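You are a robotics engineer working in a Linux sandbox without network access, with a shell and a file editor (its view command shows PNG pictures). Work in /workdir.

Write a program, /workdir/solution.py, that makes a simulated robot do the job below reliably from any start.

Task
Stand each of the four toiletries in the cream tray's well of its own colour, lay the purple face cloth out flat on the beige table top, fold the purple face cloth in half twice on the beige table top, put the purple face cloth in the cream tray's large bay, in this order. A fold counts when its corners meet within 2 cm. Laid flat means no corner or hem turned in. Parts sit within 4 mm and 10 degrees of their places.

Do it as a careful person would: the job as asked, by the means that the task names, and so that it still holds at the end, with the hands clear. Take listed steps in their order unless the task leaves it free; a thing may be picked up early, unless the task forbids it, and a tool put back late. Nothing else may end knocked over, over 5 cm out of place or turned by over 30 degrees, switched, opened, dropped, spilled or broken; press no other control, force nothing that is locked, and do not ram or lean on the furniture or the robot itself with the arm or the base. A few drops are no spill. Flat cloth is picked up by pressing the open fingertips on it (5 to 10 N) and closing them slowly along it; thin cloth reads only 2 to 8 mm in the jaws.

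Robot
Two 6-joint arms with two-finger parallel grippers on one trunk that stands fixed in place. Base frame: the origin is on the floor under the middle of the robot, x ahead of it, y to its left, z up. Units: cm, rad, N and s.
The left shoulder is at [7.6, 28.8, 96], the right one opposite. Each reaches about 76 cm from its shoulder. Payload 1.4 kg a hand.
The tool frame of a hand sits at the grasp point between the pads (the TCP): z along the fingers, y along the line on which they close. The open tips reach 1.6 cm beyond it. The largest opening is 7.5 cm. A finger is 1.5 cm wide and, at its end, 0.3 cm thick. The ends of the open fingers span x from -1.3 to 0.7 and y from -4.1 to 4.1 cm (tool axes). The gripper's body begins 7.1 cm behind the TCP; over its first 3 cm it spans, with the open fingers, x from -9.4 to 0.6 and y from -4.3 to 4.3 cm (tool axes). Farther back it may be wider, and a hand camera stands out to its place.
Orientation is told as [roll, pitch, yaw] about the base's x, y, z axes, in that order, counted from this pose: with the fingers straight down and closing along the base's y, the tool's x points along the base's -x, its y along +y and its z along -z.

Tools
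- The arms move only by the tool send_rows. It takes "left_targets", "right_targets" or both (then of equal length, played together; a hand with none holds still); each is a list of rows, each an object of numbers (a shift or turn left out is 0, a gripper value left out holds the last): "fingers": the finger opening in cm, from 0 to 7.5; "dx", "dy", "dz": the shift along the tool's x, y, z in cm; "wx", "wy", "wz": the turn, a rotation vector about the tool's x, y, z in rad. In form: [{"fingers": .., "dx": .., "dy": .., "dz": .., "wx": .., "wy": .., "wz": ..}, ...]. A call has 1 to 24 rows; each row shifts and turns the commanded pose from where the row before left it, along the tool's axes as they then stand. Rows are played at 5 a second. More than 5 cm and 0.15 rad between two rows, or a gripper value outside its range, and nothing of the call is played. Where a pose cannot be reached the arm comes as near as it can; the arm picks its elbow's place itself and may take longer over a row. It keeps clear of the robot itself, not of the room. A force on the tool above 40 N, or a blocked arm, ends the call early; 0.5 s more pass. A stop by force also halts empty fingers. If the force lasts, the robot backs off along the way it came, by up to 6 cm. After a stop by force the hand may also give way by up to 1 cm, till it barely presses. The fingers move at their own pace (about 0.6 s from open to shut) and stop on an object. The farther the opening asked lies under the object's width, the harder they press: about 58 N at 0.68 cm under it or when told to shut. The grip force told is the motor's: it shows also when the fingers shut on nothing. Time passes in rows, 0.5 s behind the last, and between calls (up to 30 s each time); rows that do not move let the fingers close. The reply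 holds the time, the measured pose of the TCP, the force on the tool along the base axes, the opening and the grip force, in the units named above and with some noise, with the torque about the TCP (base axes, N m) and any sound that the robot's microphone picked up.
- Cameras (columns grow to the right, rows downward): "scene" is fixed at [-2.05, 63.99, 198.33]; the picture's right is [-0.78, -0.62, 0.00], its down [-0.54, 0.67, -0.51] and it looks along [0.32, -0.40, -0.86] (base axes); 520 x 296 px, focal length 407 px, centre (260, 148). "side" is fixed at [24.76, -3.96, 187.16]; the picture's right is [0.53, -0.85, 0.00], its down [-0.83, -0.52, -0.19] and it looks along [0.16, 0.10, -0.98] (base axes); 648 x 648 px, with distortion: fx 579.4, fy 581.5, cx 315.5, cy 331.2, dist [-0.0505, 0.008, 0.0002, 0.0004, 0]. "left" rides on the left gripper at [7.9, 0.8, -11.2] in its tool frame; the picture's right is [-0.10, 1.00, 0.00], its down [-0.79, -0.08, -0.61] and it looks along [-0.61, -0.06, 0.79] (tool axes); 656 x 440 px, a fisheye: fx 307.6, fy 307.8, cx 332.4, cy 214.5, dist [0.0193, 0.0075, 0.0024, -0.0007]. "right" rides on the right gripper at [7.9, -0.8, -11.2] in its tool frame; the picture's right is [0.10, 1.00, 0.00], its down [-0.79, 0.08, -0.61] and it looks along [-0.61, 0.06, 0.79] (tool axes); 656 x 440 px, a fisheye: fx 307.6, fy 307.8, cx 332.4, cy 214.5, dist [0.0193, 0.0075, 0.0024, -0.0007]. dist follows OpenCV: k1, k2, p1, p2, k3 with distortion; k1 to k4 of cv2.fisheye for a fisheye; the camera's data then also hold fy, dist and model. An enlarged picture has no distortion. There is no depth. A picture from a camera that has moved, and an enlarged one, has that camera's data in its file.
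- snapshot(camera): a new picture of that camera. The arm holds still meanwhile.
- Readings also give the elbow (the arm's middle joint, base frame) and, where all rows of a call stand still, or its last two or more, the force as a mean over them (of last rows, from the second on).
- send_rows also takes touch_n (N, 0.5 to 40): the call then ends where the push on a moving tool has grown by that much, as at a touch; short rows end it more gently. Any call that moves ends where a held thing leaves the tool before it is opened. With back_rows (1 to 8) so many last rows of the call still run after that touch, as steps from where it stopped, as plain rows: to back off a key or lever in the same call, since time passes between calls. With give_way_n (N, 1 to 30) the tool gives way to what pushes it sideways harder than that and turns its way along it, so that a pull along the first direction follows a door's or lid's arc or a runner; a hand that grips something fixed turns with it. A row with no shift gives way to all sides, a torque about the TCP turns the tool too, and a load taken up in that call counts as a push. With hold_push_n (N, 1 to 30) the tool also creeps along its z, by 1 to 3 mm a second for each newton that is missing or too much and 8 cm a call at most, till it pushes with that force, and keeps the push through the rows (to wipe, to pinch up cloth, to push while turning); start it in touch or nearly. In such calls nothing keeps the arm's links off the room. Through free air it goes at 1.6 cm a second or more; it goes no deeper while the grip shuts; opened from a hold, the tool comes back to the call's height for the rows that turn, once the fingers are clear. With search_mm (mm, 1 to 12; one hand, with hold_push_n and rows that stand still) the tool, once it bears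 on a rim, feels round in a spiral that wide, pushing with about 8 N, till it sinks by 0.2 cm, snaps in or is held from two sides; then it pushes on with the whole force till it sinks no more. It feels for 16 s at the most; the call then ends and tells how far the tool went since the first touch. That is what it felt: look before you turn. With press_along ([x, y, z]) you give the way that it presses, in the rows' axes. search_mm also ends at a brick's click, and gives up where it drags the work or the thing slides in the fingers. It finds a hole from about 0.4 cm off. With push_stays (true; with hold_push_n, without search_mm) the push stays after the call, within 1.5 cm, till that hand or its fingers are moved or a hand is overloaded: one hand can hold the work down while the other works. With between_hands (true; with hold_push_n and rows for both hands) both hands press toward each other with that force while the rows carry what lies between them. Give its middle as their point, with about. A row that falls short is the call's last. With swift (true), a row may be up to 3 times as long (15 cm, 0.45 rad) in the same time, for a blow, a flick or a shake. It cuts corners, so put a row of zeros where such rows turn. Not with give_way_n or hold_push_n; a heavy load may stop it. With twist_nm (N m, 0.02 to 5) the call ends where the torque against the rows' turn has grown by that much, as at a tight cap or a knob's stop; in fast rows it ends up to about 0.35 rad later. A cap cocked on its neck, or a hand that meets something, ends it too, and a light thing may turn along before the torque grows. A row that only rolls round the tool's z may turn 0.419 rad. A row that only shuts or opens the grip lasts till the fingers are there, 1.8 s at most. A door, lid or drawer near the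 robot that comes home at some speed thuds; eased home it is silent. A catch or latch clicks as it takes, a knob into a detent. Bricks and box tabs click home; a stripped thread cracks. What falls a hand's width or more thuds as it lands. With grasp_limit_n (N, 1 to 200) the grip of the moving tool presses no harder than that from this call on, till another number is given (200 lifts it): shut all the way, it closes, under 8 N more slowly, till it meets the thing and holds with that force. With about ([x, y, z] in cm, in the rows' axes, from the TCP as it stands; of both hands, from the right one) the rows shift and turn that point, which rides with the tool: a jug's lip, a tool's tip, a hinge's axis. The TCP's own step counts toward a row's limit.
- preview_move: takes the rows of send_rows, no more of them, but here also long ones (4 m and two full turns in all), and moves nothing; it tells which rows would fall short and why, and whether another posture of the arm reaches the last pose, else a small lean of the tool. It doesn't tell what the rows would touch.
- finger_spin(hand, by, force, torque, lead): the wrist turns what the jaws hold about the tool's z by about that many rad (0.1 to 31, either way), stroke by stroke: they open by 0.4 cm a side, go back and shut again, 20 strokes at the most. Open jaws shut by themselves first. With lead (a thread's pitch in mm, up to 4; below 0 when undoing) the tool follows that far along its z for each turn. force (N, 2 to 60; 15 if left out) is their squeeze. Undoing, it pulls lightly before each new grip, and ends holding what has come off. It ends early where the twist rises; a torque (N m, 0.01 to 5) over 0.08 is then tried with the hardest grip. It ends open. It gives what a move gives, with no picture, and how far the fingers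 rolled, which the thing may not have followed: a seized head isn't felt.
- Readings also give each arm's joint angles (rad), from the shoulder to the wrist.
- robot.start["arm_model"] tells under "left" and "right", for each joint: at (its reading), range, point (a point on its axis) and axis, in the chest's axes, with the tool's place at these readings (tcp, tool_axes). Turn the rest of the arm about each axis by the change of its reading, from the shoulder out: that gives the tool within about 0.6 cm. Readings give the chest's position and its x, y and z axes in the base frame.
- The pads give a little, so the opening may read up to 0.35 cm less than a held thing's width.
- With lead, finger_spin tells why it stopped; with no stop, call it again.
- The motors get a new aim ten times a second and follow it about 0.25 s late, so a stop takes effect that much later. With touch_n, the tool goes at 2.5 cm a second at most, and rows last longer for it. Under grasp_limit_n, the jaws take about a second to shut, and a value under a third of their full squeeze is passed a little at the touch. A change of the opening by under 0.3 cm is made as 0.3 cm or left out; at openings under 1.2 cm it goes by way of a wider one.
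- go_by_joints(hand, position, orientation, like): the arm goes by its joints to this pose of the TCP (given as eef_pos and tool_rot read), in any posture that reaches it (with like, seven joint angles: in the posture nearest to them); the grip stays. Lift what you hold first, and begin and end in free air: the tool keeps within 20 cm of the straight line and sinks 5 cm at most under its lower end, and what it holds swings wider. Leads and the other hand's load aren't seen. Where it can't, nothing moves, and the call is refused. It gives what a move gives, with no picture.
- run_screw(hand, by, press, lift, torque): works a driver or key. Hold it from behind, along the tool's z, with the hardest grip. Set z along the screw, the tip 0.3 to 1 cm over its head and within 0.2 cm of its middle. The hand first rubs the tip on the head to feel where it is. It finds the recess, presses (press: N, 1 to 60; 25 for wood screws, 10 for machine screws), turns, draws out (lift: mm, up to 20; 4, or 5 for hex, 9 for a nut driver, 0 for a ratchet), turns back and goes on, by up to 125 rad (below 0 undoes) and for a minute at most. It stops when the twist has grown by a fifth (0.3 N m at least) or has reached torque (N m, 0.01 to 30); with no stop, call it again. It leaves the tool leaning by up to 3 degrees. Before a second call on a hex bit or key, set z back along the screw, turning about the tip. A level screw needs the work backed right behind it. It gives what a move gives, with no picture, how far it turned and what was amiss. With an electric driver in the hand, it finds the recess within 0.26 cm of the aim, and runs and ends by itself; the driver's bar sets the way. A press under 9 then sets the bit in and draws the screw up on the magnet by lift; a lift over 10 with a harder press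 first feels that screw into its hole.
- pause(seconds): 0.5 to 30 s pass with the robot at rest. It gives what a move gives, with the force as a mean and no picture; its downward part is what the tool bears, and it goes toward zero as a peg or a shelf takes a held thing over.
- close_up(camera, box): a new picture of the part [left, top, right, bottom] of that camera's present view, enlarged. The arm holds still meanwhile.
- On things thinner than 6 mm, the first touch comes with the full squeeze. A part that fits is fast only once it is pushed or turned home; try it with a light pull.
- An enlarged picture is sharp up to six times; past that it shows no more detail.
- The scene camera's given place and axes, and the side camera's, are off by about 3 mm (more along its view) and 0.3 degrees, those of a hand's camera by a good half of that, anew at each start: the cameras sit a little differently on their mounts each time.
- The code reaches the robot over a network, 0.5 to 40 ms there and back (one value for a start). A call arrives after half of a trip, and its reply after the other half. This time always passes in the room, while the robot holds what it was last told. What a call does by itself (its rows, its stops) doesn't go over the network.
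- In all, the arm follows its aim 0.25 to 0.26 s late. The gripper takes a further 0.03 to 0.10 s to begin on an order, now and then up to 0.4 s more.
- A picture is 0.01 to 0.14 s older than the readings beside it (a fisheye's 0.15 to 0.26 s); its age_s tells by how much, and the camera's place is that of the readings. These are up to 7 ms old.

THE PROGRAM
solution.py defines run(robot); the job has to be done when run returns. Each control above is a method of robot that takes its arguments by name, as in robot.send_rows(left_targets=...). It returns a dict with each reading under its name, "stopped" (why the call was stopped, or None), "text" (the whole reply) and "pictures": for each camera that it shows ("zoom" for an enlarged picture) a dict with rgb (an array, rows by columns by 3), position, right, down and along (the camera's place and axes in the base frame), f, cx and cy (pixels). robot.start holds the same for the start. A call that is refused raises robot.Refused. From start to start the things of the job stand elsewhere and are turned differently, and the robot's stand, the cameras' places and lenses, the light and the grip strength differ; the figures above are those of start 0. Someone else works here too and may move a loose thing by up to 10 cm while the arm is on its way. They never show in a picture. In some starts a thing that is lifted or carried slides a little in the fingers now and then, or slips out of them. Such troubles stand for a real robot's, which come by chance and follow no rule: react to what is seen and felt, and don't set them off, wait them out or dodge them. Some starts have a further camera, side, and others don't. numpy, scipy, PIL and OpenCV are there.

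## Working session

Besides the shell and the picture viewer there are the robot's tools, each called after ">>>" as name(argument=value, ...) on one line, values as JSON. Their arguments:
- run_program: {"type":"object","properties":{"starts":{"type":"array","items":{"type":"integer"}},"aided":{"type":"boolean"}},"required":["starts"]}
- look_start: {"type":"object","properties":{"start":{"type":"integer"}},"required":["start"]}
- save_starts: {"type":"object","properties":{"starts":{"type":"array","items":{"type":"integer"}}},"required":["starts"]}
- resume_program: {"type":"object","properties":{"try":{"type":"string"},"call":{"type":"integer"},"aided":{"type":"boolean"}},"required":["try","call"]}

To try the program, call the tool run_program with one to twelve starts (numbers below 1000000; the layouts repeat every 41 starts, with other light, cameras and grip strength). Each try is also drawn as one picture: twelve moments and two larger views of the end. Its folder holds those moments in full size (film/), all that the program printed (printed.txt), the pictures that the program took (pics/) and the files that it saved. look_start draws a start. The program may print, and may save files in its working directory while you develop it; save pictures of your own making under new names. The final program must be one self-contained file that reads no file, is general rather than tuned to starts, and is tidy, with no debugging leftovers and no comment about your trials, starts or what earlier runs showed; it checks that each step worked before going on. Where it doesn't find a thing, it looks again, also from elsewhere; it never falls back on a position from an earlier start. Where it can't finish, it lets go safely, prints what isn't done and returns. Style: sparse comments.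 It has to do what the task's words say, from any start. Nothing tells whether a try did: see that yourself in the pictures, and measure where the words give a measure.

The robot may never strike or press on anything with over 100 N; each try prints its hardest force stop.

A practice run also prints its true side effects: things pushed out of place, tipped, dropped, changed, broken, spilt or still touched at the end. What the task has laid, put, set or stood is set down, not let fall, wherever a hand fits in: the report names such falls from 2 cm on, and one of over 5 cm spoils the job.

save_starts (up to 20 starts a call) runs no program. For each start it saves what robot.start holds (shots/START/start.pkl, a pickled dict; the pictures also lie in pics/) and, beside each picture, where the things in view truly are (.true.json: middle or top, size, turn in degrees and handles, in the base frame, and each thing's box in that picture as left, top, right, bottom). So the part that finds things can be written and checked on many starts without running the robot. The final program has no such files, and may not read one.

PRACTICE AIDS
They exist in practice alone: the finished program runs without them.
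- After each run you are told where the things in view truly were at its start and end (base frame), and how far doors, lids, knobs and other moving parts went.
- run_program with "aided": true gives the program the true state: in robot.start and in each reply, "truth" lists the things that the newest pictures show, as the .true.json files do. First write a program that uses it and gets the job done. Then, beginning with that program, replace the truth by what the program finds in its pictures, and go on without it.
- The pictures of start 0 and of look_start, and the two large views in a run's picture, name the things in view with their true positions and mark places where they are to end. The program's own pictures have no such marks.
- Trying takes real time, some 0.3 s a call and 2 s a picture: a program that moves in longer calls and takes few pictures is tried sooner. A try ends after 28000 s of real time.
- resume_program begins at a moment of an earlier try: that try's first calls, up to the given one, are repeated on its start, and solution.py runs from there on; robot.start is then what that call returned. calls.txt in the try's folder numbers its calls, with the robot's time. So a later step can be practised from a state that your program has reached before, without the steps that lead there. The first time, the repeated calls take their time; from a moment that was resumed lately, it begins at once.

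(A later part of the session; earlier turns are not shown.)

```bash
cd /workdir && cat src/e_arm.py && cat src/x_trace.py && cat src/y_full.py
```

```text
def hand_shape(opening):
    """Balls (x, y, z, radius) that cover the hand and the space that its fingers close over, in tool axes."""
    balls = [(x, side * (opening / 2 + 0.08 * back), 1.6 - back, 0.3) for back in (0.3, 1.6, 3.1, 4.6, 6.1, 7.6)
             for x in np.linspace(0.4, -0.9 - 0.5 * back, 2 + int(back / 2.5)) for side in np.linspace(-1, 1, 9 if back < 2 else 3)]
    balls += [(x, y, -8.1, 1.0) for x in np.linspace(-8.4, -0.4, 5) for y in np.linspace(-3.6, 3.6, 5)]
    balls += [(x, y, -11.5, 2.2) for x in (-7.4, -4.4, -1.4) for y in (-4, 0, 4)]
    return np.array(balls + [(-4.1, 0, -15, 4.5), (-4.1, 0, -21, 5), (3.5, 0, -13, 2), (7.9, 0, -11.2, 2.8)])


class Arm:
    """One arm's readings, and where its hand truly is once the joint offsets are allowed for."""
    GIVE = np.array([0, 0.24, 0.17, 0.45, 1.2, 0]) / 1000

    def __init__(self, name, start, world):
        self.name, self.world = name, world
        self.kin = Kinematics(start['arm_model'][name], np.array(start['chest position']))
        self.slack, self.tint, self.held, self.aim = np.zeros(6), None, None, None
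        # The offsets tilt the hand but leave its grasp point true at a pose in the middle of the reach.
        self.middle = self.kin.inverse(lifted(self.kin.base + [33, 0], 90), DOWN)[0]
        p, _, points, axes = self.kin.forward(self.middle)
        self.zeroing, self.middle_sag = np.cross(axes, p - points).T, self.sag(self.middle)
        self.read(start)

    def locate(self, reply):
        n = self.name
        self.read_p = np.array(reply[n + '_eef_pos'], float)
        self.read_R = Rotation.from_euler('xyz', reply[n + '_tool_rot']).as_matrix() @ DOWN
        self.read_q = np.array(reply[n + '_joint angles'])[Kinematics.JOINTS]

    def read(self, reply):
        self.locate(reply)
        self.opening = reply[self.name + '_opening']
        trace('force', self, reply)

    def sag(self, q):
        """How far the hand's weight bends each joint."""
        p, R, points, axes = self.kin.forward(q)
        return self.GIVE * (np.cross(UP, p + R @ [-2, 0, -13] - points) * axes).sum(1)

    def error(self, q, offsets, slack):
        """The shift and turn from the pose that is read at these joint angles to the true one."""
        true = q + offsets + slack + self.sag(q) - self.middle_sag
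        p, R, _, _ = self.kin.forward(np.array([q, true, self.middle, self.middle + offsets]))
        return p[1] - p[0] - (p[3] - p[2]), R[1] @ R[0].T

    def corrected(self, offsets, slack):
        shift, rotation = self.error(self.read_q, offsets, slack)
        return self.read_p + shift, rotation @ self.read_R

    @property
    def pose(self):
        return self.corrected(self.world.offsets(self.name), self.slack)

    @property
    def tip(self):
        p, R = self.pose
        return p + R @ TIP

    def joints(self):
        return self.kin.refine(*self.pose, self.read_q, 3)[0]

    def heading(self, p):
        return bearing(np.asarray(p)[..., :2] - self.kin.base)

    def as_read(self, p, R):
        """What the readings will be when the hand truly has this pose."""
        offsets = self.world.offsets(self.name)
        q, margin = self.kin.inverse(p, R)
        shift, rotation = self.error(q - offsets if margin > -0.5 else self.read_q, offsets, self.slack)
        return p - shift, rotation.T @ R

    def load(self):
        colour, foot, axis = self.held
        p, R = self.pose
        return colour, p + R @ foot, R @ axis

    def hold(self, colour, foot, axis):
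        p, R = self.pose
        self.held = colour, R.T @ (foot - p), R.T @ axis

    def notice_slide(self, opening_before):
        """Fingers that have closed further on their load have slid from its body to its cap."""
        if self.held and self.opening < opening_before - 0.3:
            colour, foot, axis = self.held
            self.held = colour, foot - axis * max(TOILETRIES[colour][1] + 0.5 + foot @ axis, 0), axis
            return True
        return False

    def holds(self):
        """Whether the fingers still have the toiletry, if only by its cap."""
        return self.opening > 2 * TOILETRIES[self.held[0]][0] * CAP_SHARE - 0.5

    def balls(self, q, opening):
        p, R, joints, _ = self.kin.forward(q)
        shape = hand_shape(opening)
        forearm = joints[..., 3:4, :] + (joints[..., 2:3, :] - joints[..., 3:4, :]) * np.linspace(0, 1, 5)[:, None]
        centres = np.concatenate([p[..., None, :] + shape[:, :3] @ flipped(R), forearm], -2)
        return centres, np.r_[shape[:, 3], [4.5] * 5]

    def solve(self, p, R, elbow):
        """Joint angles for these poses, and which of them are within easy reach."""
        q, margin = self.kin.inverse(p, R)
        read = q - self.world.offsets(self.name)
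        free = np.minimum(read - self.kin.range[:, 0], self.kin.range[:, 1] - read).min(-1)
        return q, (np.minimum(margin, free) > 0.04) & (q[..., 2] > elbow)

    def gaps(self, q, opening, ignore=(), flying=False):
        """The clearance of hand and forearm. When `flying`, the fingertips and the load must keep off the table too."""
        centres, radii = self.balls(q, opening)
        gaps = self.world.clearance(centres, ignore) - radii
        gaps = np.where((radii > 0.5) | flying, np.minimum(gaps, centres[..., 2] - radii - TABLE_Z), gaps).min(-1)
        stand = np.maximum(centres[..., 0] - PLATE[0], centres[..., 2] - PLATE[2]) - radii
        gaps = np.where(stand.min(-1) > 1.2, gaps, np.minimum(gaps, -1))
        if flying and self.held:
            p, R = self.kin.forward(q)[:2]
            hull = p[..., None, :] + cylinder(*self.held, 0) @ flipped(R)
            gaps = np.minimum(gaps, np.minimum(self.world.clearance(hull, ignore), hull[..., 2] - TABLE_Z - 1).min(-1))
        return gaps

    def room(self, p, R, opening, ignore=(), elbow=0.8, flying=False):
        """The clearance at these poses; far below zero where they are out of easy reach."""
        q, good = self.solve(p, R, elbow)
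        room = np.full(good.shape, -99.0)
        if good.any():
            room[good] = self.gaps(q[good], opening, ignore, flying)
        return room

    def column(self, q, levels):
        """Joint angles that raise the hand from `q` to each level, drawn in and leaned out only as the reach demands."""
        p, R = self.kin.forward(q)[:2]
        pull, lean = (a.ravel() for a in np.meshgrid([0, 0.7, 1.5, 2.5, 4, 6, 8, 11, 14, 18], rad([0, 6, 14, 25])))
        out = lifted(toward(self.heading(p)), 0)
        raised, good = self.solve(lifted(p - pull[:, None] * out, 0) + levels[:, None, None] * UP,
                                  turn(lean[:, None] * np.cross(out, UP)) @ R, 0.7)
        best = np.where(good, pull + 25 * lean, np.inf).argmin(1)
        column = [q]
        for k, level in enumerate(levels):
            column.append(raised[k, best[k]] if level > p[2] + 0.3 and good[k].any() else column[-1])
        return np.array(column[1:])

    def route(self, p, R, opening, step):
        """Poses that lead to the goal as low as there is room for; None if every way is blocked."""
        goal, margin = self.kin.inverse(p, R)
        if margin < -0.05:
            return None
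        levels = min(self.pose[0][2], p[2]) + np.array([0, 1.2, 2.5, 4, 5.5, 7.5, 9.5, 12, 14.5, 17, 20, 23])
        ends = [self.column(q, np.minimum(levels, 103)) for q in (self.joints(), goal)]
        tucked = [np.tile(self.kin.inverse(lifted(self.kin.base + 15 * toward(a), 99), tool(a))[0], (len(levels), 1))
                  for a in (self.heading(self.pose[0]), self.heading(p), self.heading(p) - 0.5 * np.sign(self.kin.base[1]))]
        for detour in ([], tucked[:2], tucked[::2]):
            stops = ends[:1] + detour + ends[1:]
            grid = np.concatenate([np.linspace(a, b, 2 + int(np.abs(b - a).max() / 0.035))[:-1] for a, b in zip(stops, stops[1:])] + [ends[1][None]])
            places, axes = self.kin.forward(grid)[:2]
            way = cheapest_way(places, self.gaps(grid, opening, flying=True), 0.04 if self.held else 0.004)
            if way:
                return thinned([(places[node], axes[node]) for node in way[:-1]] + [(p, R)], step)
        return None


def cheapest_way(places, gaps, dread):
    """Nodes (stage, level) through a grid of hand places, from the foot of its first column to the foot of its last."""
    risk = np.maximum(2.6 - gaps, 0) ** 2 + dread * (places[..., 2] - TABLE_Z) + 1e6 * (gaps < 0.25)
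    climb = [0.25 * (places[i, :, 2] - places[i, 0, 2]) + np.cumsum(np.maximum(min(gaps[i, 0], 0.5) - 0.3 - gaps[i], 0)) * fear
             for i, fear in ((0, 100), (-1, 1e6))]
    total, came = climb[0] + np.minimum(risk[0], 30), []
    levels = np.arange(len(total))
    for stage in risk[1:]:
        options = total + np.where(np.abs(levels[:, None] - levels) > 1, np.inf, 0.15 * np.abs(levels[:, None] - levels))
        came.append(options.argmin(1))
        total = options.min(1) + stage
    total += climb[1]
    if total.min() > 1e5:
        return None
    way = [total.argmin()]
    for before in came[::-1]:
        way.insert(0, before[way[0]])
    return [(0, k) for k in range(way[0])] + list(enumerate(way)) + [(len(came), k) for k in range(way[-1] - 1, -1, -1)]


def rows_between(a, b, step):
    return max(norm(b[0] - a[0]) / step, norm(rotvec(a[1].T @ b[1])) / 0.14)


def thinned(poses, step):
    """Leaves out the poses that one straight row passes anyway."""
    kept = poses[:1]
    for pose, following in zip(poses[1:], poses[2:]):
        stray = norm(np.cross(pose[0] - kept[-1][0], unit(following[0] - kept[-1][0])))
        if rows_between(kept[-1], following, step) > 0.97 or stray > 0.4:
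            kept.append(pose)
    return kept[1:] + poses[-1:]


import pickle, time, traceback
_log = open('log.txt', 'w') if __name__ != '__main__' else None
_S = dict(t=0, n=0, T={}, t0=time.time(), calls=0)
np.set_printoptions(suppress=True, linewidth=200, precision=2)
NAMES = dict(blue='shower gel bottle', orange='shampoo bottle', pink='hand cream jar', green='deodorant stick')


def say(*a):
    _log.write('%5.1f ' % _S['t'] + ' '.join(str(round(x, 2) if isinstance(x, float) else x) for x in a) + '\n'); _log.flush()


def spy(robot):
    for name in ('send_rows', 'snapshot', 'pause', 'close_up'):
        def wrapped(_f=getattr(robot, name), **k):
            r = _f(**k); _S['calls'] += 1
            for t in r.get('truth', []): _S['T'][t['name']] = t
            _S['t'] = r.get('time_s', _S['t'])
            return r
        setattr(robot, name, wrapped)
    for t in robot.start.get('truth', []): _S['T'][t['name']] = t


def draw(o,C=None,size=300,half=24,marks=()):
    g=np.stack(np.meshgrid(np.linspace(half,-half,size),np.linspace(half,-half,size)),-1)[...,::-1]+o.centre
    im=np.zeros((size,size,3))
    for v in o.views[::-1]:
        s=v.at(v.raw,lifted(g,74.3));ok=np.isfinite(s[...,0])&((v.at(v.hidden,lifted(g,74.3))<.5)|(im.sum(2)==0));im[ok]=s[ok]
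    im=im.astype(np.uint8).copy();px=lambda p:tuple(((half-(np.array(p)[:2]-o.centre))[::-1]*size/2/half).astype(int).tolist())
    for p,s in zip(o.ring[::3],o.seen[::3]):im[min(max(px(p)[1],0),size-1),min(max(px(p)[0],0),size-1)]=(0,255,0) if s else (255,0,0)
    for c in o.corners:cv2.circle(im,px(c.at),3,(0,255,255),1);cv2.putText(im,'%.0f'%(10*c.squareness),px(c.at-3*c.inward),0,.4,(0,0,0),1)
    if C is not None:
        for i,p in enumerate(C):cv2.circle(im,px(p),2,(255,255,0),-1);cv2.putText(im,str(i),px(np.array(p[:2])+[.5,-.7]),0,.35,(255,255,0),1)
    for p in marks:cv2.drawMarker(im,px(p),(255,0,0),1,8,1)
    return im


def corners():
    return np.array(_S['T']['purple face cloth']['own_corners']) if 'purple face cloth' in _S['T'] else None


def keep(im, tag):
    _S['k'] = _S.get('k', 0) + 1
    cv2.imwrite('c%02d_%s.png' % (_S['k'], tag), np.ascontiguousarray(im[:, :, ::-1]))
    return _S['k']


def trace(kind, bot, *a):
    if kind == 'force':
        bot.force = np.array(a[0].get(bot.name + '_mean force', a[0][bot.name + '_contact_force']))
    elif kind == 'still':
        say('  still', '%.2f %.4f' % a)
    elif kind == 'send':
        rows, reply = a
        say('  send', _S['calls'], [(m.name[0], len(r), m.pose[0].round(2).tolist(), m.opening, m.force.round().tolist()) for m, r in rows.items()], (bot.stopped or '')[:110])
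        if _S.get('cine'):
            cine(bot, _S['cine'])
    elif kind == 'look':
        arm, v = a; _S['n'] += 1; W = bot.world
        pickle.dump(dict(x=W.x, known=W.known, filled=W.filled, loose=W.loose, leaflet=W.leaflet, cov=W.cov, slack=arm.slack, calls=_S['calls'], origin=v.origin, axes=v.axes, tint=v.tint, arm=arm.name, pose=arm.pose, held=arm.held,
                         pic=dict(rgb=cv2.imencode('.jpg', v.raw[:, :, ::-1], [1, 97])[1], f=v.focal[0], fy=v.focal[1], cx=v.centre[0], cy=v.centre[1], dist=v.dist), T=_S['T']), open('v%03d.pkl' % _S['n'], 'wb'))
        say(' look', _S['n'], arm.name, [len(g[1]) for g in v.fit.lines], v.confirms, 'kit', W.pose('kit'), 'red', W.pose('red'), 'sl', np.degrees(arm.slack).round(1), 'real', round(time.time() - _S['t0']))
    elif kind == 'load':
        arm, v, foot, axis, share = a; c = arm.held[0]; t = _S['T'].get(NAMES[c]); k = _S['T'].get('cream shower kit tray')
        seat = placed(bot.world.pose('kit'), well(c)); extra = ''
        if t and k: extra = 'true', np.array(t['centre'][:2]) - placed(np.r_[k['centre'][:2], rad(k['yaw'])], well(c)), t.get('foot_top_z'), t.get('tilt')
        say(' load', c, 'off', foot[:2] - seat, 'z', foot[2], 'tilt', np.degrees(axis[:2]), 'moved', foot - arm.load()[1], 'share', share, *extra)
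    elif kind == 'outline':
        o = a[0]; k = keep(draw(o, corners()), 'o'); t = _S['T'].get('purple face cloth', {})
        pickle.dump(dict(ring=o.ring, seen=o.seen, T=t, views=list(range(_S['n'] - len(o.views) + 1, _S['n'] + 1)), centre=o.centre), open('o%02d.pkl' % k, 'wb'))
        say('OUTLINE', k, 'seen', o.seen.mean(), 'area', o.area / CLOTH_SIDE ** 2, 'open', t.get('lies_open'), t.get('own_corners'), 'call', _S['calls'])
    elif kind == 'close':
        arm, o, old, c = a
        if o.found:
            o.centre = old.at; k = keep(draw(o, corners(), half=8, marks=[old.at]), 'n')
        say(' close', arm.name, _S.get('k'), 'shift', c and c.at - old.at, c and c.squareness, 'true', corners() is not None and norm(corners()[:, :2] - (c or old).at).min())
    elif kind == 'pinch':
        say(' PINCH', [(m.name[0], m.opening, (m.tip - lifted(xy, 0)).round(1).tolist(), m.force.round().tolist(), round(math.degrees(facing(R))), round(math.degrees(math.acos(min(1, -R[2, 2]))))) for m, (xy, R) in a[0].items()])
    elif kind == 'under':
        arm, o, end, c = a
        if o.found:
            o.centre = end; keep(draw(o, corners(), half=8, marks=[end]), 'u')
        say(' under', arm.name, _S.get('k'), 'shift', c and c.at - end, c and c.squareness, 'true', cs())
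    elif kind == 'laid':
        say(' laid', [(m.name[0], (m.tip - lifted(xy, 0)).round(1).tolist()) for m, xy in a[0].items()], cs())
    elif kind == 'lower':
        say(' LOWER', _S['calls'], [(m.name[0], l and round(float(l), 2), round(float(a[1][m]), 1), m.opening) for m, l in a[0].items()], 'hem', a[2], 'view', _S['n'], cs())
    elif kind == 'scoop':
        say(' SCOOP', [(m.name[0], m.opening, round(float((m.tip[:2] - e) @ i), 1), round(math.degrees(facing(R))), round(math.degrees(math.acos(min(1, -R[2, 2])))), m.force.round().tolist()) for m, (e, i, R) in a[0].items()], cs())
    elif kind == 'peek':
        v, xy, outward = a; _S['k'] = _S.get('k', 0) + 1; p = dict(v.picture); p['rgb'] = cv2.imencode('.png', p['rgb'][:, :, ::-1])[1]
        pickle.dump(dict(pic=p, C=corners(), at=xy, outward=outward, tint=v.tint, view=_S['n'], stage=_S.get('stage')), open('z%02d.pkl' % _S['k'], 'wb'))
        say(' peek', _S['k'], xy, (v.picture['position'] - lifted(xy, 75)).round(1))
    elif kind == 'mid':
        if corners() is None: return
        spots, = a; c = corners()[:, :2]
        if min(m.opening for m in spots) > 2:
            q = near_and_far(c); _S['idx'] = np.array([[norm(c - p).argmin() for p in pair] for pair in q]); _S['mids'] = q.mean(0); _S['ahead'] = unit((q[1] - q[0]).sum(0))
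        ahead = _S['ahead']
        say(' MID', [(m.name[0], 'aim', round(float((xy - mid) @ ahead), 2), 'tip', round(float((m.tip[:2] - mid) @ ahead), 2), round(float((m.tip[:2] - mid) @ left_of(ahead)), 1), m.opening) for (m, (xy, R)), mid in zip(spots.items(), _S['mids'])], 'sides', norm(c[_S['idx'][0]] - c[_S['idx'][1]]), 'z', corners()[_S['idx'].ravel(), 2], 'view', _S['n'])
    elif kind == 'hang':
        bot.robot.snapshot(camera='left'); r = bot.robot.snapshot(camera='right')
        if corners() is not None: say(' HANG', [(m.tip.round(1).tolist(), m.opening) for m in bot.arms], (corners()[_S['idx'].T.ravel()] - np.repeat([m.tip for m in bot.arms], 2, 0)).round(1).tolist())
    elif kind == 'tent':
        spots, cc = a
        bot.play({arm: [by_tip(lifted(xy, 76.0), R)] for arm, (xy, R) in spots.items()}, step=1.5, rest=2)
        a = mismatch(bot, cc),
        if corners() is None: return say(' TENT', a[0].round(2).tolist())
        c = corners()[:, :2][_S['idx']]; along = unit((bot.left.tip - bot.right.tip)[:2])
        true = [[(2 * m.tip[:2] - c[0, k] - c[1, k]) @ left_of(along), (c[0, k] - c[1, k]) @ along, norm(c[0, k] - c[1, k])] for k, m in enumerate(bot.arms)]
        say(' TENT', a[0].round(2).tolist(), 'true', np.round(true, 2).tolist(), [m.opening for m in bot.arms], 'view', _S['n'])
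    elif kind == 'bottles':
        say('BOTTLES', _S['calls'], truth_bottles())
    elif kind == 'glance':
        if _S.get('filming'): [bot.look(m) for m in bot.arms]
    elif kind == 'film':
        if _S.get('filming'):
            film(bot.robot, a[0][:2] - [8, 0], 20, cam='scene')
    elif kind == 'stage':
        _S['stage'] = a
        say('STAGE', _S['calls'], *a, corners() is not None and spread4(), cs())
        if a[0] and 'idx' in _S: say('FOLD', a[0], *(fold1() if a[0] == 1 else fold2(a[2])))
    elif kind == 'trouble':
        say('TROUBLE', _S['calls'], str(a[0])[:150], '' if isinstance(a[0], Trouble) else traceback.format_exc()[-900:])
    else:
        say(kind, _S['calls'], *a)


def mismatch(bot, corners):
    along, shifts = unit((bot.left.tip - bot.right.tip)[:2]), []
    for k, arm in enumerate(bot.arms):
        close, middle = Outline([bot.look(arm)], arm.tip, 20), corners[:, k].mean(0)
        near, far = (close.nearest(middle + 0.87 * (xy - middle), 3.5) if close.found else None for xy in corners[:, k])
        shifts.append([(2 * arm.tip[:2] - near.at - far.at) @ left_of(along), (near.at - far.at) @ along] if near and far else [np.nan] * 2)
    return np.array(shifts)


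def cs():
    c = corners()
    return None if c is None else c.round(1).tolist()


def truth_bottles():
    k = _S['T'].get('cream shower kit tray')
    return k and {c: ((np.array(_S['T'][n]['centre'][:2]) - placed(np.r_[k['centre'][:2], rad(k['yaw'])], well(c))).round(1).tolist(), _S['T'][n]['foot_top_z'][0]) for c, n in NAMES.items()}


def film(robot, centre, half=22, tag='f', cam=None):
    cam = cam or ('side' if _S.get('side', True) else 'scene')
    if cam not in _S:
        try:
            _S[cam] = robot.snapshot(camera=cam)['pictures'][cam]
        except robot.Refused:
            _S['side'] = False
            return film(robot, centre, half, tag)
    p = _S[cam]
    d = lifted(centre, 77) - p['position']; z = d @ p['along']
    u, v, s = p['cx'] + p['f'] * (d @ p['right']) / z, p['cy'] + p['f'] * (d @ p['down']) / z, p['f'] * half / z
    h, w = p['rgb'].shape[:2]
    im = robot.close_up(camera=cam, box=[int(max(u - s, 0)), int(max(v - s, 0)), int(min(u + s, w)), int(min(v + s, h))])['pictures']['zoom']['rgb']
    k = keep(cv2.resize(im, None, fx=400 / max(im.shape), fy=400 / max(im.shape), interpolation=cv2.INTER_AREA), tag)
    say('FILM', k, {a: b for a, b in _S['T'].get('purple face cloth', {}).items() if a not in ('name', 'corners')})


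def revive(robot, run, call=10 ** 9):
    import glob
    spy(robot)
    robot.start['pictures'] = pickle.load(open('/workdir/shots/0/start.pkl', 'rb'))['pictures']
    bot = Bot(robot); W = bot.world
    ds = [pickle.load(open(f, 'rb')) for f in sorted(glob.glob('/workdir/runs/%s/v*.pkl' % run))]
    d = [d for d in ds if d.get('calls', 0) <= call][-1]
    W.x, W.known, W.filled, W.loose, W.leaflet = d['x'], d['known'], d['filled'], d.get('loose', {}), d.get('leaflet')
    W.cov = d.get('cov', np.diag(np.square(([0.002] * 6 + [0.002] * 3 + [0.1] * 3) * 2 + [0.1, 0.1, 0.001] + [0.1, 0.1, 0.005] * 2)))
    for arm in bot.arms:
        arm.tint = [e['tint'] for e in ds if e['arm'] == arm.name][0]
    return bot


def spread4():
    c = corners()[:, :2]
    D = np.sort([norm(a - b) for a, b in itertools.combinations(c, 2)])
    return D.round(1).tolist()


def variant():
    import os
    for k in range(1000):
        try:
            os.mkdir('/workdir/view/lock%d' % k)
            return k
        except FileExistsError:
            pass


def layers(order, way):
    """corners L1..L4 relative to L1: (u away from the robot, v outward, z)"""
    c = corners()[list(order)]; d = c[:, :2] - c[0, :2]; u = left_of(way) * np.sign(left_of(way)[0])
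    return 'L1', c[0].round(1).tolist(), 'L2..4', np.c_[d @ u, d @ way, c[:, 2]][1:].round(1).tolist(), 'spread', spread4()[-1]


def zoom_dump(bot, arm, view, c, half=4.5, tag='z'):
    uv = view.project(c); h = half * view.focal[0] / norm(c - view.origin)
    box = np.clip([uv[0] - h, uv[1] - h, uv[0] + h, uv[1] + h], 0, [656, 440] * 2).astype(int).tolist()
    z = bot.robot.close_up(camera=arm.name, box=box)['pictures']['zoom']
    _S['k'] = _S.get('k', 0) + 1
    pickle.dump(dict(rgb=cv2.imencode('.png', z['rgb'][:, :, ::-1])[1], f=z['f'], cx=z['cx'], cy=z['cy'], origin=view.origin, axes=view.axes, C=corners(), at=c, tint=view.tint, tag=tag, view=_S['n']), open('z%02d.pkl' % _S['k'], 'wb'))
    return z


def own(order):
    """like layers, in the frame of the stack's own lower sheet is not known: distances only"""
    c = corners()[list(order)]
    return {'%d%d' % (i + 1, j + 1): round(float(norm(c[i, :2] - c[j, :2])), 1) for i, j in itertools.combinations(range(4), 2)}, c.round(1).tolist()


def cine(bot, arm, box=(150, 60, 510, 420)):
    time.sleep(0.25)
    im = bot.robot.close_up(camera=arm.name, box=list(box))['pictures']['zoom']['rgb']
    k = keep(np.clip(cv2.resize(im, (420, 420), interpolation=cv2.INTER_AREA) * 1.3, 0, 255).astype(np.uint8), 'c')
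    say('CINE', k, arm.tip.round(1).tolist(), arm.opening, corners()[list(_S['order'])].round(1).tolist(), spread4()[-1])


def fold1():
    """top corner minus bottom corner, left and right: (u away from the robot, v to the left, z)"""
    c = corners(); top, bottom = c[_S['idx'][0]], c[_S['idx'][1]]
    v = unit((bottom[0] - bottom[1])[:2]); d = (top - bottom)[:, :2]
    return np.c_[d @ -left_of(v), d @ v, top[:, 2], bottom[:, 2]].round(1).tolist(), 'hems', norm((top[0] - top[1])[:2]).round(1), norm((bottom[0] - bottom[1])[:2]).round(1), 'idx', _S['idx'].ravel()


def fold2(side):
    """side: the lifted one (0 left); L1..L4"""
    (t0, t1), (b0, b1) = _S['idx'] if side == 0 else _S['idx'][:, ::-1]
    return layers((b1, t1, t0, b0), np.array([0, -1.0 if side == 0 else 1.0]))


_run, _step = run, Cloth.step


def _capped(self):
    if _S['t'] > 560:
        raise Hopeless('time cap')
    return _step(self)


Cloth.step = _capped


def run(robot):
    spy(robot)
    try:
        _run(robot)
    except Exception:
        print(traceback.format_exc()[-600:])
    if corners() is not None:
        say('END', spread4(), cs(), truth_bottles())
    print(_S['t'], _S['calls'], round(time.time() - _S['t0']))
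```

```bash
cd /workdir && cat src/a_geo.py src/b_view.py && cat dev/ed.py && cat mk.sh
```

```text
"""Packs the shower kit: four toiletries into their wells, then the face cloth flat, folded twice and into the bay."""
import collections
import itertools
import math
import time

import cv2
import numpy as np
from scipy import ndimage
from scipy.spatial.transform import Rotation

TABLE_Z = 74.0
TABLE_SIZE = np.array([80.0, 122.0])
FLOOR_Z = 74.4
RIM_Z = 77.4
RING_Z = 76.15
KIT_HALF = np.array([14.5, 16.0])
BAY_X = -4.3
BAY_HALF = np.array([9.6, 15.4])
WELL_X = 10.0
RED_HALF = 8.0
LEAFLET_HALF = np.array([9.7, 21.0])
LEAFLET_HEIGHT = 26.5
LEAFLET_SLOPE = 0.48
CLOTH_SIDE = 29.5
PICTURE_AGE = 0.26
PLATE = (17.0, 47.0, 85.0)  # the robot's stand reaches this far ahead, aside and up

# colour: radius, height, place of its well across the cream tray
TOILETRIES = {'pink': (2.5, 5.0, -3.85), 'green': (1.4, 7.4, -11.55),
              'orange': (1.75, 9.9, 3.85), 'blue': (2.1, 10.9, 11.55)}

DOWN = np.diag([-1.0, 1.0, -1.0])
UP = np.array([0.0, 0.0, 1.0])
TIP = np.array([-0.3, 0.0, 1.6])
CAMERA = np.array([7.9, 0.0, -11.2])
rad = np.radians


def norm(v):
    return np.linalg.norm(v, axis=-1)


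def unit(v):
    v = np.asarray(v, float)
    return v / (norm(v)[..., None] + 1e-12)


def wrap(angle, period=2 * np.pi):
    return (angle + period / 2) % period - period / 2


def bearing(v):
    return np.arctan2(v[..., 1], v[..., 0])


def toward(angle):
    return np.stack([np.cos(angle), np.sin(angle)], -1)


def left_of(v):
    return np.stack([-v[..., 1], v[..., 0]], -1)


def lifted(xy, z):
    xy = np.asarray(xy, float)[..., :2]
    return np.concatenate([xy, np.broadcast_to(z, xy.shape[:-1])[..., None]], -1)


def placed(pose, xy):
    """Points of a frame (x, y, yaw) in the base frame."""
    xy, u = np.asarray(xy, float), toward(pose[2])
    return pose[:2] + xy[..., :1] * u + xy[..., 1:2] * left_of(u)


def within(pose, xy):
    d, u = np.asarray(xy, float)[..., :2] - pose[:2], toward(pose[2])
    return np.stack([d @ u, d @ left_of(u)], -1)


def box_distance(xy, half):
    d = np.abs(xy) - half
    return norm(np.maximum(d, 0)) + np.minimum(d.max(-1), 0)


def turn(vec):
    vec = np.asarray(vec, float)
    return Rotation.from_rotvec(vec.reshape(-1, 3)).as_matrix().reshape(vec.shape + (3,))


def rotvec(R):
    return Rotation.from_matrix(R.reshape(-1, 3, 3)).as_rotvec().reshape(R.shape[:-1])


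def flipped(R):
    return np.swapaxes(R, -1, -2)


def apply(R, v):
    return (R @ np.asarray(v, float)[..., None])[..., 0]


def tool(yaw, lean=0.0, roll=0.0):
    """Fingers down, leaning by `lean` toward the heading `yaw` and by `roll` to its left."""
    yaw, lean, roll = (np.asarray(a, float)[..., None] for a in (yaw, lean, roll))
    return turn(yaw * UP) @ turn(lean * [0, -1, 0]) @ turn(roll * [1, 0, 0]) @ DOWN


def facing(R):
    return bearing(R[..., 1]) - np.pi / 2


def by_tip(tip, R):
    return np.asarray(tip, float) - apply(R, TIP), R


def blend(a, b, t):
    t = np.asarray(t, float)[..., None]
    return a[0] + (b[0] - a[0]) * t, a[1] @ turn(rotvec(a[1].T @ b[1]) * t)


class Kinematics:
    JOINTS = [0, 1, 3, 4, 5, 6]

    def __init__(self, model, chest):
        j = self.JOINTS
        self.at, self.range = np.array(model['at'])[j], np.array(model['range'])[j]
        self.point = np.array(model['point'])[j] + chest
        self.axis = unit(np.array(model['axis'])[j])
        self.tcp = np.array(model['tcp']) + chest
        self.axes = Rotation.from_matrix(np.array(model['tool_axes']).T).as_matrix()
        self.base = self.point[0][:2]

    def forward(self, q):
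        """Tool place and axes, and a point on each joint with its axis."""
        steps = turn((q - self.at)[..., None] * self.axis)
        R, t = np.broadcast_to(np.eye(3), q.shape[:-1] + (3, 3)), np.zeros(q.shape[:-1] + (3,))
        points, axes = [], []
        for j, (p, a) in enumerate(zip(self.point, self.axis)):
            points.append(R @ p + t)
            axes.append(R @ a)
            R = R @ steps[..., j, :, :]
            t = points[-1] - R @ p
        return R @ self.tcp + t, R @ self.axes, np.stack(points, -2), np.stack(axes, -2)

    def inverse(self, p, R):
        """Joint angles, and their least distance to a limit (negative where the pose is out of reach)."""
        p, R = np.broadcast_arrays(np.asarray(p, float)[..., None], R)
        p = p[..., 0]
        heading = bearing(p[..., :2] - 4 * R[..., :2, 0] - 14 * R[..., :2, 2] - self.base)
        q = np.tile(self.at, heading.shape + (1,))
        q[..., 0] = heading * self.axis[0, 2]
        q[..., 1:4] = 0.7, 1.5, 0.7
        q[..., 5] = wrap(bearing(R[..., 1]) - np.pi / 2 - heading) * self.axis[5, 2]
        q, error = self.refine(p, R, q, 16)
        margin = np.minimum(q - self.range[:, 0], self.range[:, 1] - q).min(-1)
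        return q, np.where(error < 0.05, margin, -1.0)

    def refine(self, p, R, q, rounds):
        for _ in range(rounds):
            pp, RR, points, axes = self.forward(q)
            e = np.concatenate([p - pp, 20 * rotvec(R @ flipped(RR))], -1)
            if np.abs(e).max() < 0.02:
                break
            Jt = np.concatenate([np.cross(axes, pp[..., None, :] - points), 20 * axes], -1)
            dq = np.linalg.solve(Jt @ flipped(Jt) + 0.3 * np.eye(6), Jt @ e[..., None])[..., 0]
            q = q + dq * np.minimum(1, 0.5 / (np.abs(dq).max(-1, keepdims=True) + 1e-9))
        return q, np.abs(e).max(-1)


def blur(image, sigma):
    return cv2.GaussianBlur(image.astype(np.float32), (0, 0), sigma)


def sample(image, uv):
    """Values at pixel places; NaN outside the picture."""
    uv = np.asarray(uv)
    flat = (np.atleast_2d(uv.reshape(-1, 2) if uv.ndim < 3 else uv.reshape(-1, uv.shape[-2], 2)) - 0.5).astype(np.float32)
    flat = flat if flat.ndim == 3 else flat[None]
    values = cv2.remap(image.astype(np.float32, copy=False), flat[..., 0], flat[..., 1], cv2.INTER_LINEAR,
                       borderMode=cv2.BORDER_CONSTANT, borderValue=[float('nan')] * 4)
    return values.reshape(uv.shape[:-1] + image.shape[2:])


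def grown(mask, pixels):
    disc = cv2.getStructuringElement(cv2.MORPH_ELLIPSE, (2 * abs(pixels) + 1,) * 2)
    return (cv2.dilate if pixels > 0 else cv2.erode)(mask.astype(np.uint8), disc) > 0


def blobs(mask, least):
    labels, count = ndimage.label(mask)
    sizes = np.bincount(labels.ravel(), minlength=count + 1)
    return [labels == k for k in np.argsort(-sizes) if k and sizes[k] >= least]


class FixedView:
    """A picture of a camera that stands in the room."""

    def __init__(self, picture):
        self.raw, self.picture = picture['rgb'], picture
        self.hidden = np.zeros(self.raw.shape[:2], bool)

    def at(self, image, points):
        p = self.picture
        d = (points - p['position']) @ np.array([p[k] for k in ('right', 'down', 'along')]).T
        a = d[..., :2] / np.maximum(d[..., 2:], 1)
        bend = 1 + p.get('dist', [0])[0] * np.minimum(norm(a), 1)[..., None] ** 2
        return sample(image, [p['cx'], p['cy']] + p['f'] * a * bend)


class View:
    """A picture of a hand's fisheye, with its colours balanced on the table top."""
    HUES = {'red': (345, 12, 0.42), 'orange': (12, 42, 0.42), 'green': (115, 175, 0.3), 'blue': (205, 236, 0.48),
            'purple': (243, 285, 0.25), 'pink': (300, 345, 0.22)}

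    def __init__(self, picture, tint=None):
        self.raw = picture['rgb']
        self.focal = np.array([picture['f'], picture['fy']])
        self.centre = np.array([picture['cx'], picture['cy']])
        self.dist = picture['dist']
        self.origin = self.read_origin = np.array(picture['position'], float)
        self.axes = self.read_axes = np.array([picture[k] for k in ('right', 'down', 'along')], float).T
        self.balance(tint)
        outline = np.array([[90, 440], [100, 290], [235, 135], [430, 135], [565, 290], [575, 440]], np.int32)
        self.by_fingers = cv2.fillPoly(np.zeros(self.grey.shape, np.uint8), [outline], 1) > 0
        self.gripper = grown(self.by_fingers & (self.value < 85) & (self.saturation < 0.45), 3)
        self.hidden = self.gripper.copy()

    def balance(self, tint):
        smooth = blur(self.raw, 0.7)
        grid = np.stack(np.meshgrid(np.arange(27.0, 60), np.arange(-15.0, 70)), -1)
        v = sample(smooth, self.project(lifted(grid, TABLE_Z))).reshape(-1, 3)
        v = v[v[:, 1] > 80]
        v = v[(v[:, 1] > 1.04 * v[:, 2]) & (v[:, 1] > 0.75 * v[:, 0]) & (v[:, 1] < 1.1 * v[:, 0])]
        level = np.median(v[:, 1]) if len(v) > 50 else 180.0
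        if tint is None:
            v = v[v.max(1) < 235]
            tint = np.median(v / v[:, 1:2], 0)
        self.tint = tint
        self.rgb = (smooth * (160 / (level * tint))).astype(np.float32)
        self.grey = self.rgb.mean(2)
        soft = blur(self.rgb, 0.9)
        self.hue, self.saturation, self.value = cv2.split(cv2.cvtColor(soft, cv2.COLOR_RGB2HSV))
        self.coolness = (soft[..., 2] - soft[..., :2].mean(2)) / (self.value + 1)
        self.plain = (self.saturation < 0.25) & (self.value > 75)
        self.table = self.plain & (self.coolness > -0.16) & (self.coolness < np.where(smooth.max(2) > 228, 0.12, 0.055))

    def covered(self, points):
        hull = cv2.convexHull(self.project(points).astype(np.int32))
        return cv2.fillConvexPoly(np.zeros(self.grey.shape, np.uint8), hull, 1) > 0

    def behind(self, centres, radii):
        """The pixels that these balls cover."""
        mask, offset = np.zeros(self.grey.shape, np.uint8), centres - self.origin
        for uv, size, facing in zip(self.project(centres), radii / norm(offset), unit(offset) @ self.axes[:, 2]):
            if facing > 0.2:
                cv2.circle(mask, tuple(uv.astype(int).tolist()), int(1.15 * size * self.focal[0]) + 4, 1, -1)
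        return mask > 0

    def colour(self, name):
        low, high, least = self.HUES[name]
        return ((self.hue - low) % 360 < (high - low) % 360) & (self.saturation > least) & (self.value > 35)

    def project(self, points):
        d = (np.asarray(points, float) - self.origin) @ self.axes
        r = norm(d[..., :2]) + 1e-9
        t = np.arctan2(r, d[..., 2])
        return self.centre + self.focal * d[..., :2] * (t * self.bend(np.minimum(t, 1.5)) / r)[..., None]

    def bend(self, t):
        return 1 + t * t * np.polyval(self.dist[::-1], t * t)

    def local_rays(self, uv):
        a = (np.asarray(uv, float) - self.centre) / self.focal
        r = norm(a) + 1e-9
        t = r
        for _ in range(6):
            t = r / self.bend(t)
        return np.concatenate([a * (np.sin(t) / r)[..., None], np.cos(t)[..., None]], -1)

    def rays(self, uv):
        return self.local_rays(uv) @ self.axes.T

    def on_plane(self, uv, z):
        d = self.rays(uv)
        return self.origin[:2] + d[..., :2] * ((z - self.origin[2]) / np.minimum(d[..., 2], -0.02))[..., None]

    def at(self, image, points):
        return sample(image, self.project(points))

    def zoom(self, points):
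        """How many pixels count as one at these points: more where they are very near."""
        return np.clip(18 / norm(points - self.origin), 1, 3)

    def edges(self, image, points, outward, reach, least, ridge=0.0):
        """Looks within `reach` pixels of each point, along `outward`, for the steepest fall of the image,
        or for a bright line `ridge` cm wide. Gives the pixels and which of them were found."""
        uv, zoom = self.project(points), self.zoom(points)
        along = (self.project(points + 0.01 * outward) - uv) / 0.01
        way, steps = unit(along) * zoom[:, None], np.arange(-reach - 9, reach + 9.1, 0.5)
        profile = sample(image, uv[:, None] + way[:, None] * steps[:, None])
        seen = np.isfinite(profile).all(1)
        profile = np.nan_to_num(profile)
        if ridge:
            index = np.arange(len(steps))
            side = np.clip(np.round(2 * ridge * norm(along) / zoom), 4, 16).astype(int)[:, None]
            a, b = (profile - np.take_along_axis(profile, np.clip(index + s * side, 0, index[-1]), 1) for s in (1, -1))
            response = ndimage.gaussian_filter1d(np.minimum(a, b) / 2 + (a + b) / 4, 1.5, axis=1)
        else:
            response = -ndimage.gaussian_filter1d(profile, 1.5, axis=1, order=1) * 2
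        best = np.where(np.abs(steps) <= reach, response, -1e9).argmax(1)
        a, b, c = (response[np.arange(len(best)), best + k] for k in (-1, 0, 1))
        shift = steps[best] + 0.25 * np.clip((a - c) / np.minimum(a - 2 * b + c, -1e-9), -1, 1)
        return uv + way * shift[:, None], seen & (b > least) & (b >= np.maximum(a, c))
def sub(f,*pairs):
    s=open(f).read()
    for a,b in pairs:
        assert s.count(a)==1,(f,a,s.count(a))
        s=s.replace(a,b)
    open(f,'w').write(s)
def between(f,a,b,new):
    s=open(f).read(); i=s.index(a); j=s.index(b,i) if b else len(s)
    open(f,'w').write(s[:i]+new+s[j:])
#!/bin/bash
cd /workdir; cat src/[a-w]_*.py src/x_trace.py "$@" > solution.py; python3 -m py_compile solution.py && wc -l solution.py
```

```bash
cd /workdir && grep -n "def digest" -A60 src/c_world.py && grep -n "locate\|close_up\|snapshot\|\.moving" src/[a-w]_*.py
```

```text
139:    def digest(self, arm, view):
140-        """Corrects the view's place from the edges that it shows, and learns from them."""
141-        fit = Fit(self, arm, view)
142-        for colour, foot, axis in [(c, *at) for c, at in self.toiletries().items()] + ([arm.load()] if arm.held else []):
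143-            view.hidden |= view.covered(cylinder(colour, foot, axis, 0.3))
144-        fit.table_edges()
145-        for name in ('kit', 'red'):
146-            if name not in self.known or fit.misses(name):
147-                fit = self.relocate(fit, name)
148-        for reach in (12, 6, 3):
149-            fit.solve(fit.lines + fit.tray_edges('kit', reach) + fit.tray_edges('red', reach), reach / 4)
150-        n = self.SIZE
151-        self.x, self.cov, arm.slack = fit.x[:n], fit.cov[:n, :n], fit.x[n:]
152-        view.fit = fit
153-        view.confirms = {name for name in self.known if fit.agreement(name) > 0.5}
154-        return view
155-
156-    def relocate(self, fit, name):
157-        """Puts a tray where the view shows it, if its edges bear that out. Gives the fit to go on with."""
158-        pose, before = self.search(fit.view, name), (self.x.copy(), self.cov.copy(), set(self.known))
159-        if pose is None:
160-            return fit
161-        self.put(name, pose)
162-        trial = Fit(self, fit.arm, fit.view)
163-        trial.table_edges()
164-        if trial.best_agreement(name, (12, 6, 3)) > (0.6 if name == 'kit' else 0.25):
165-            return trial
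166-        self.x, self.cov, self.known = before
167-        fit.set(fit.x)
168-        return fit
169-
170-    def from_leaflet(self, xy, z=TABLE_Z):
171-        """Distance to the leaflet, which leans back from its foot."""
172-        if self.leaflet is None:
173-            return np.full(np.shape(xy)[:-1], 99.0)
174-        local = within(self.leaflet, xy)
175-        ahead = 0.9 * (LEAFLET_SLOPE * (z - TABLE_Z) - LEAFLET_HALF[0] - local[..., 0])
176-        return np.maximum(np.maximum(ahead, z - TABLE_Z - LEAFLET_HEIGHT - 0.5), np.abs(local[..., 1]) - LEAFLET_HALF[1] - 1)
177-
178-    def clearance(self, points, ignore=()):
179-        """Distance from each point to the nearest thing above the table top."""
180-        xy, z = points[..., :2], points[..., 2]
181-
182-        def prism(aside, top):
183-            return norm(np.maximum(np.stack([aside, z - top], -1), 0)) + np.minimum(np.maximum(aside, z - top), 0)
184-
185-        gaps = [prism(xy[..., 0] - PLATE[0], PLATE[2]), self.from_leaflet(xy, z)]
186-        beside = within(self.pose('table'), xy) + TABLE_SIZE / 2
187-        gaps += [prism(np.maximum(beside[..., 1] + 5, 8 - beside[..., 0]), 88), prism(np.maximum(beside[..., 1] + 11, 17.5 - beside[..., 0]), 114)]
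188-        if 'kit' in self.known:
189-            local = within(self.pose('kit'), xy)
190-            walls = np.minimum(np.abs(box_distance(local, KIT_HALF - 0.15)), box_distance(local - [5.75, 0], [0, KIT_HALF[1]]))
191-            gaps.append(prism(walls - 0.15, RIM_Z))
192-        if 'red' in self.known and 'red' not in ignore:
193-            gaps.append(prism(box_distance(within(self.pose('red'), xy), RED_HALF), 75.2))
194-        for colour, (foot, axis) in self.toiletries().items():
195-            if colour not in ignore:
196-                (r, h, _), along = TOILETRIES[colour], (points - foot) @ axis
197-                gaps.append(box_distance(np.stack([norm(points - foot - along[..., None] * axis), along - h / 2], -1), [r, h / 2]) - self.berth)
198-        return np.min(gaps, 0)
199-
src/c_world.py:147:                fit = self.relocate(fit, name)
src/c_world.py:156:    def relocate(self, fit, name):
src/e_arm.py:26:    def locate(self, reply):
src/e_arm.py:33:        self.locate(reply)
src/f_bot.py:19:        self.stopped, self.forced, self.moving = None, False, False
src/f_bot.py:33:        self.forced, self.moving = bool(reply['stopped']) and 'held thing' not in self.stopped, True
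src/f_bot.py:128:            time.sleep(PICTURE_AGE * self.moving)
src/f_bot.py:129:            p, R, reply = arm.read_p, arm.read_R, self.robot.snapshot(camera=arm.name)
src/f_bot.py:130:            arm.locate(reply)
src/f_bot.py:131:            self.moving = norm(arm.read_p - p) > 0.2 or norm(rotvec(R.T @ arm.read_R)) > 0.007
src/f_bot.py:133:            if not self.moving:
```

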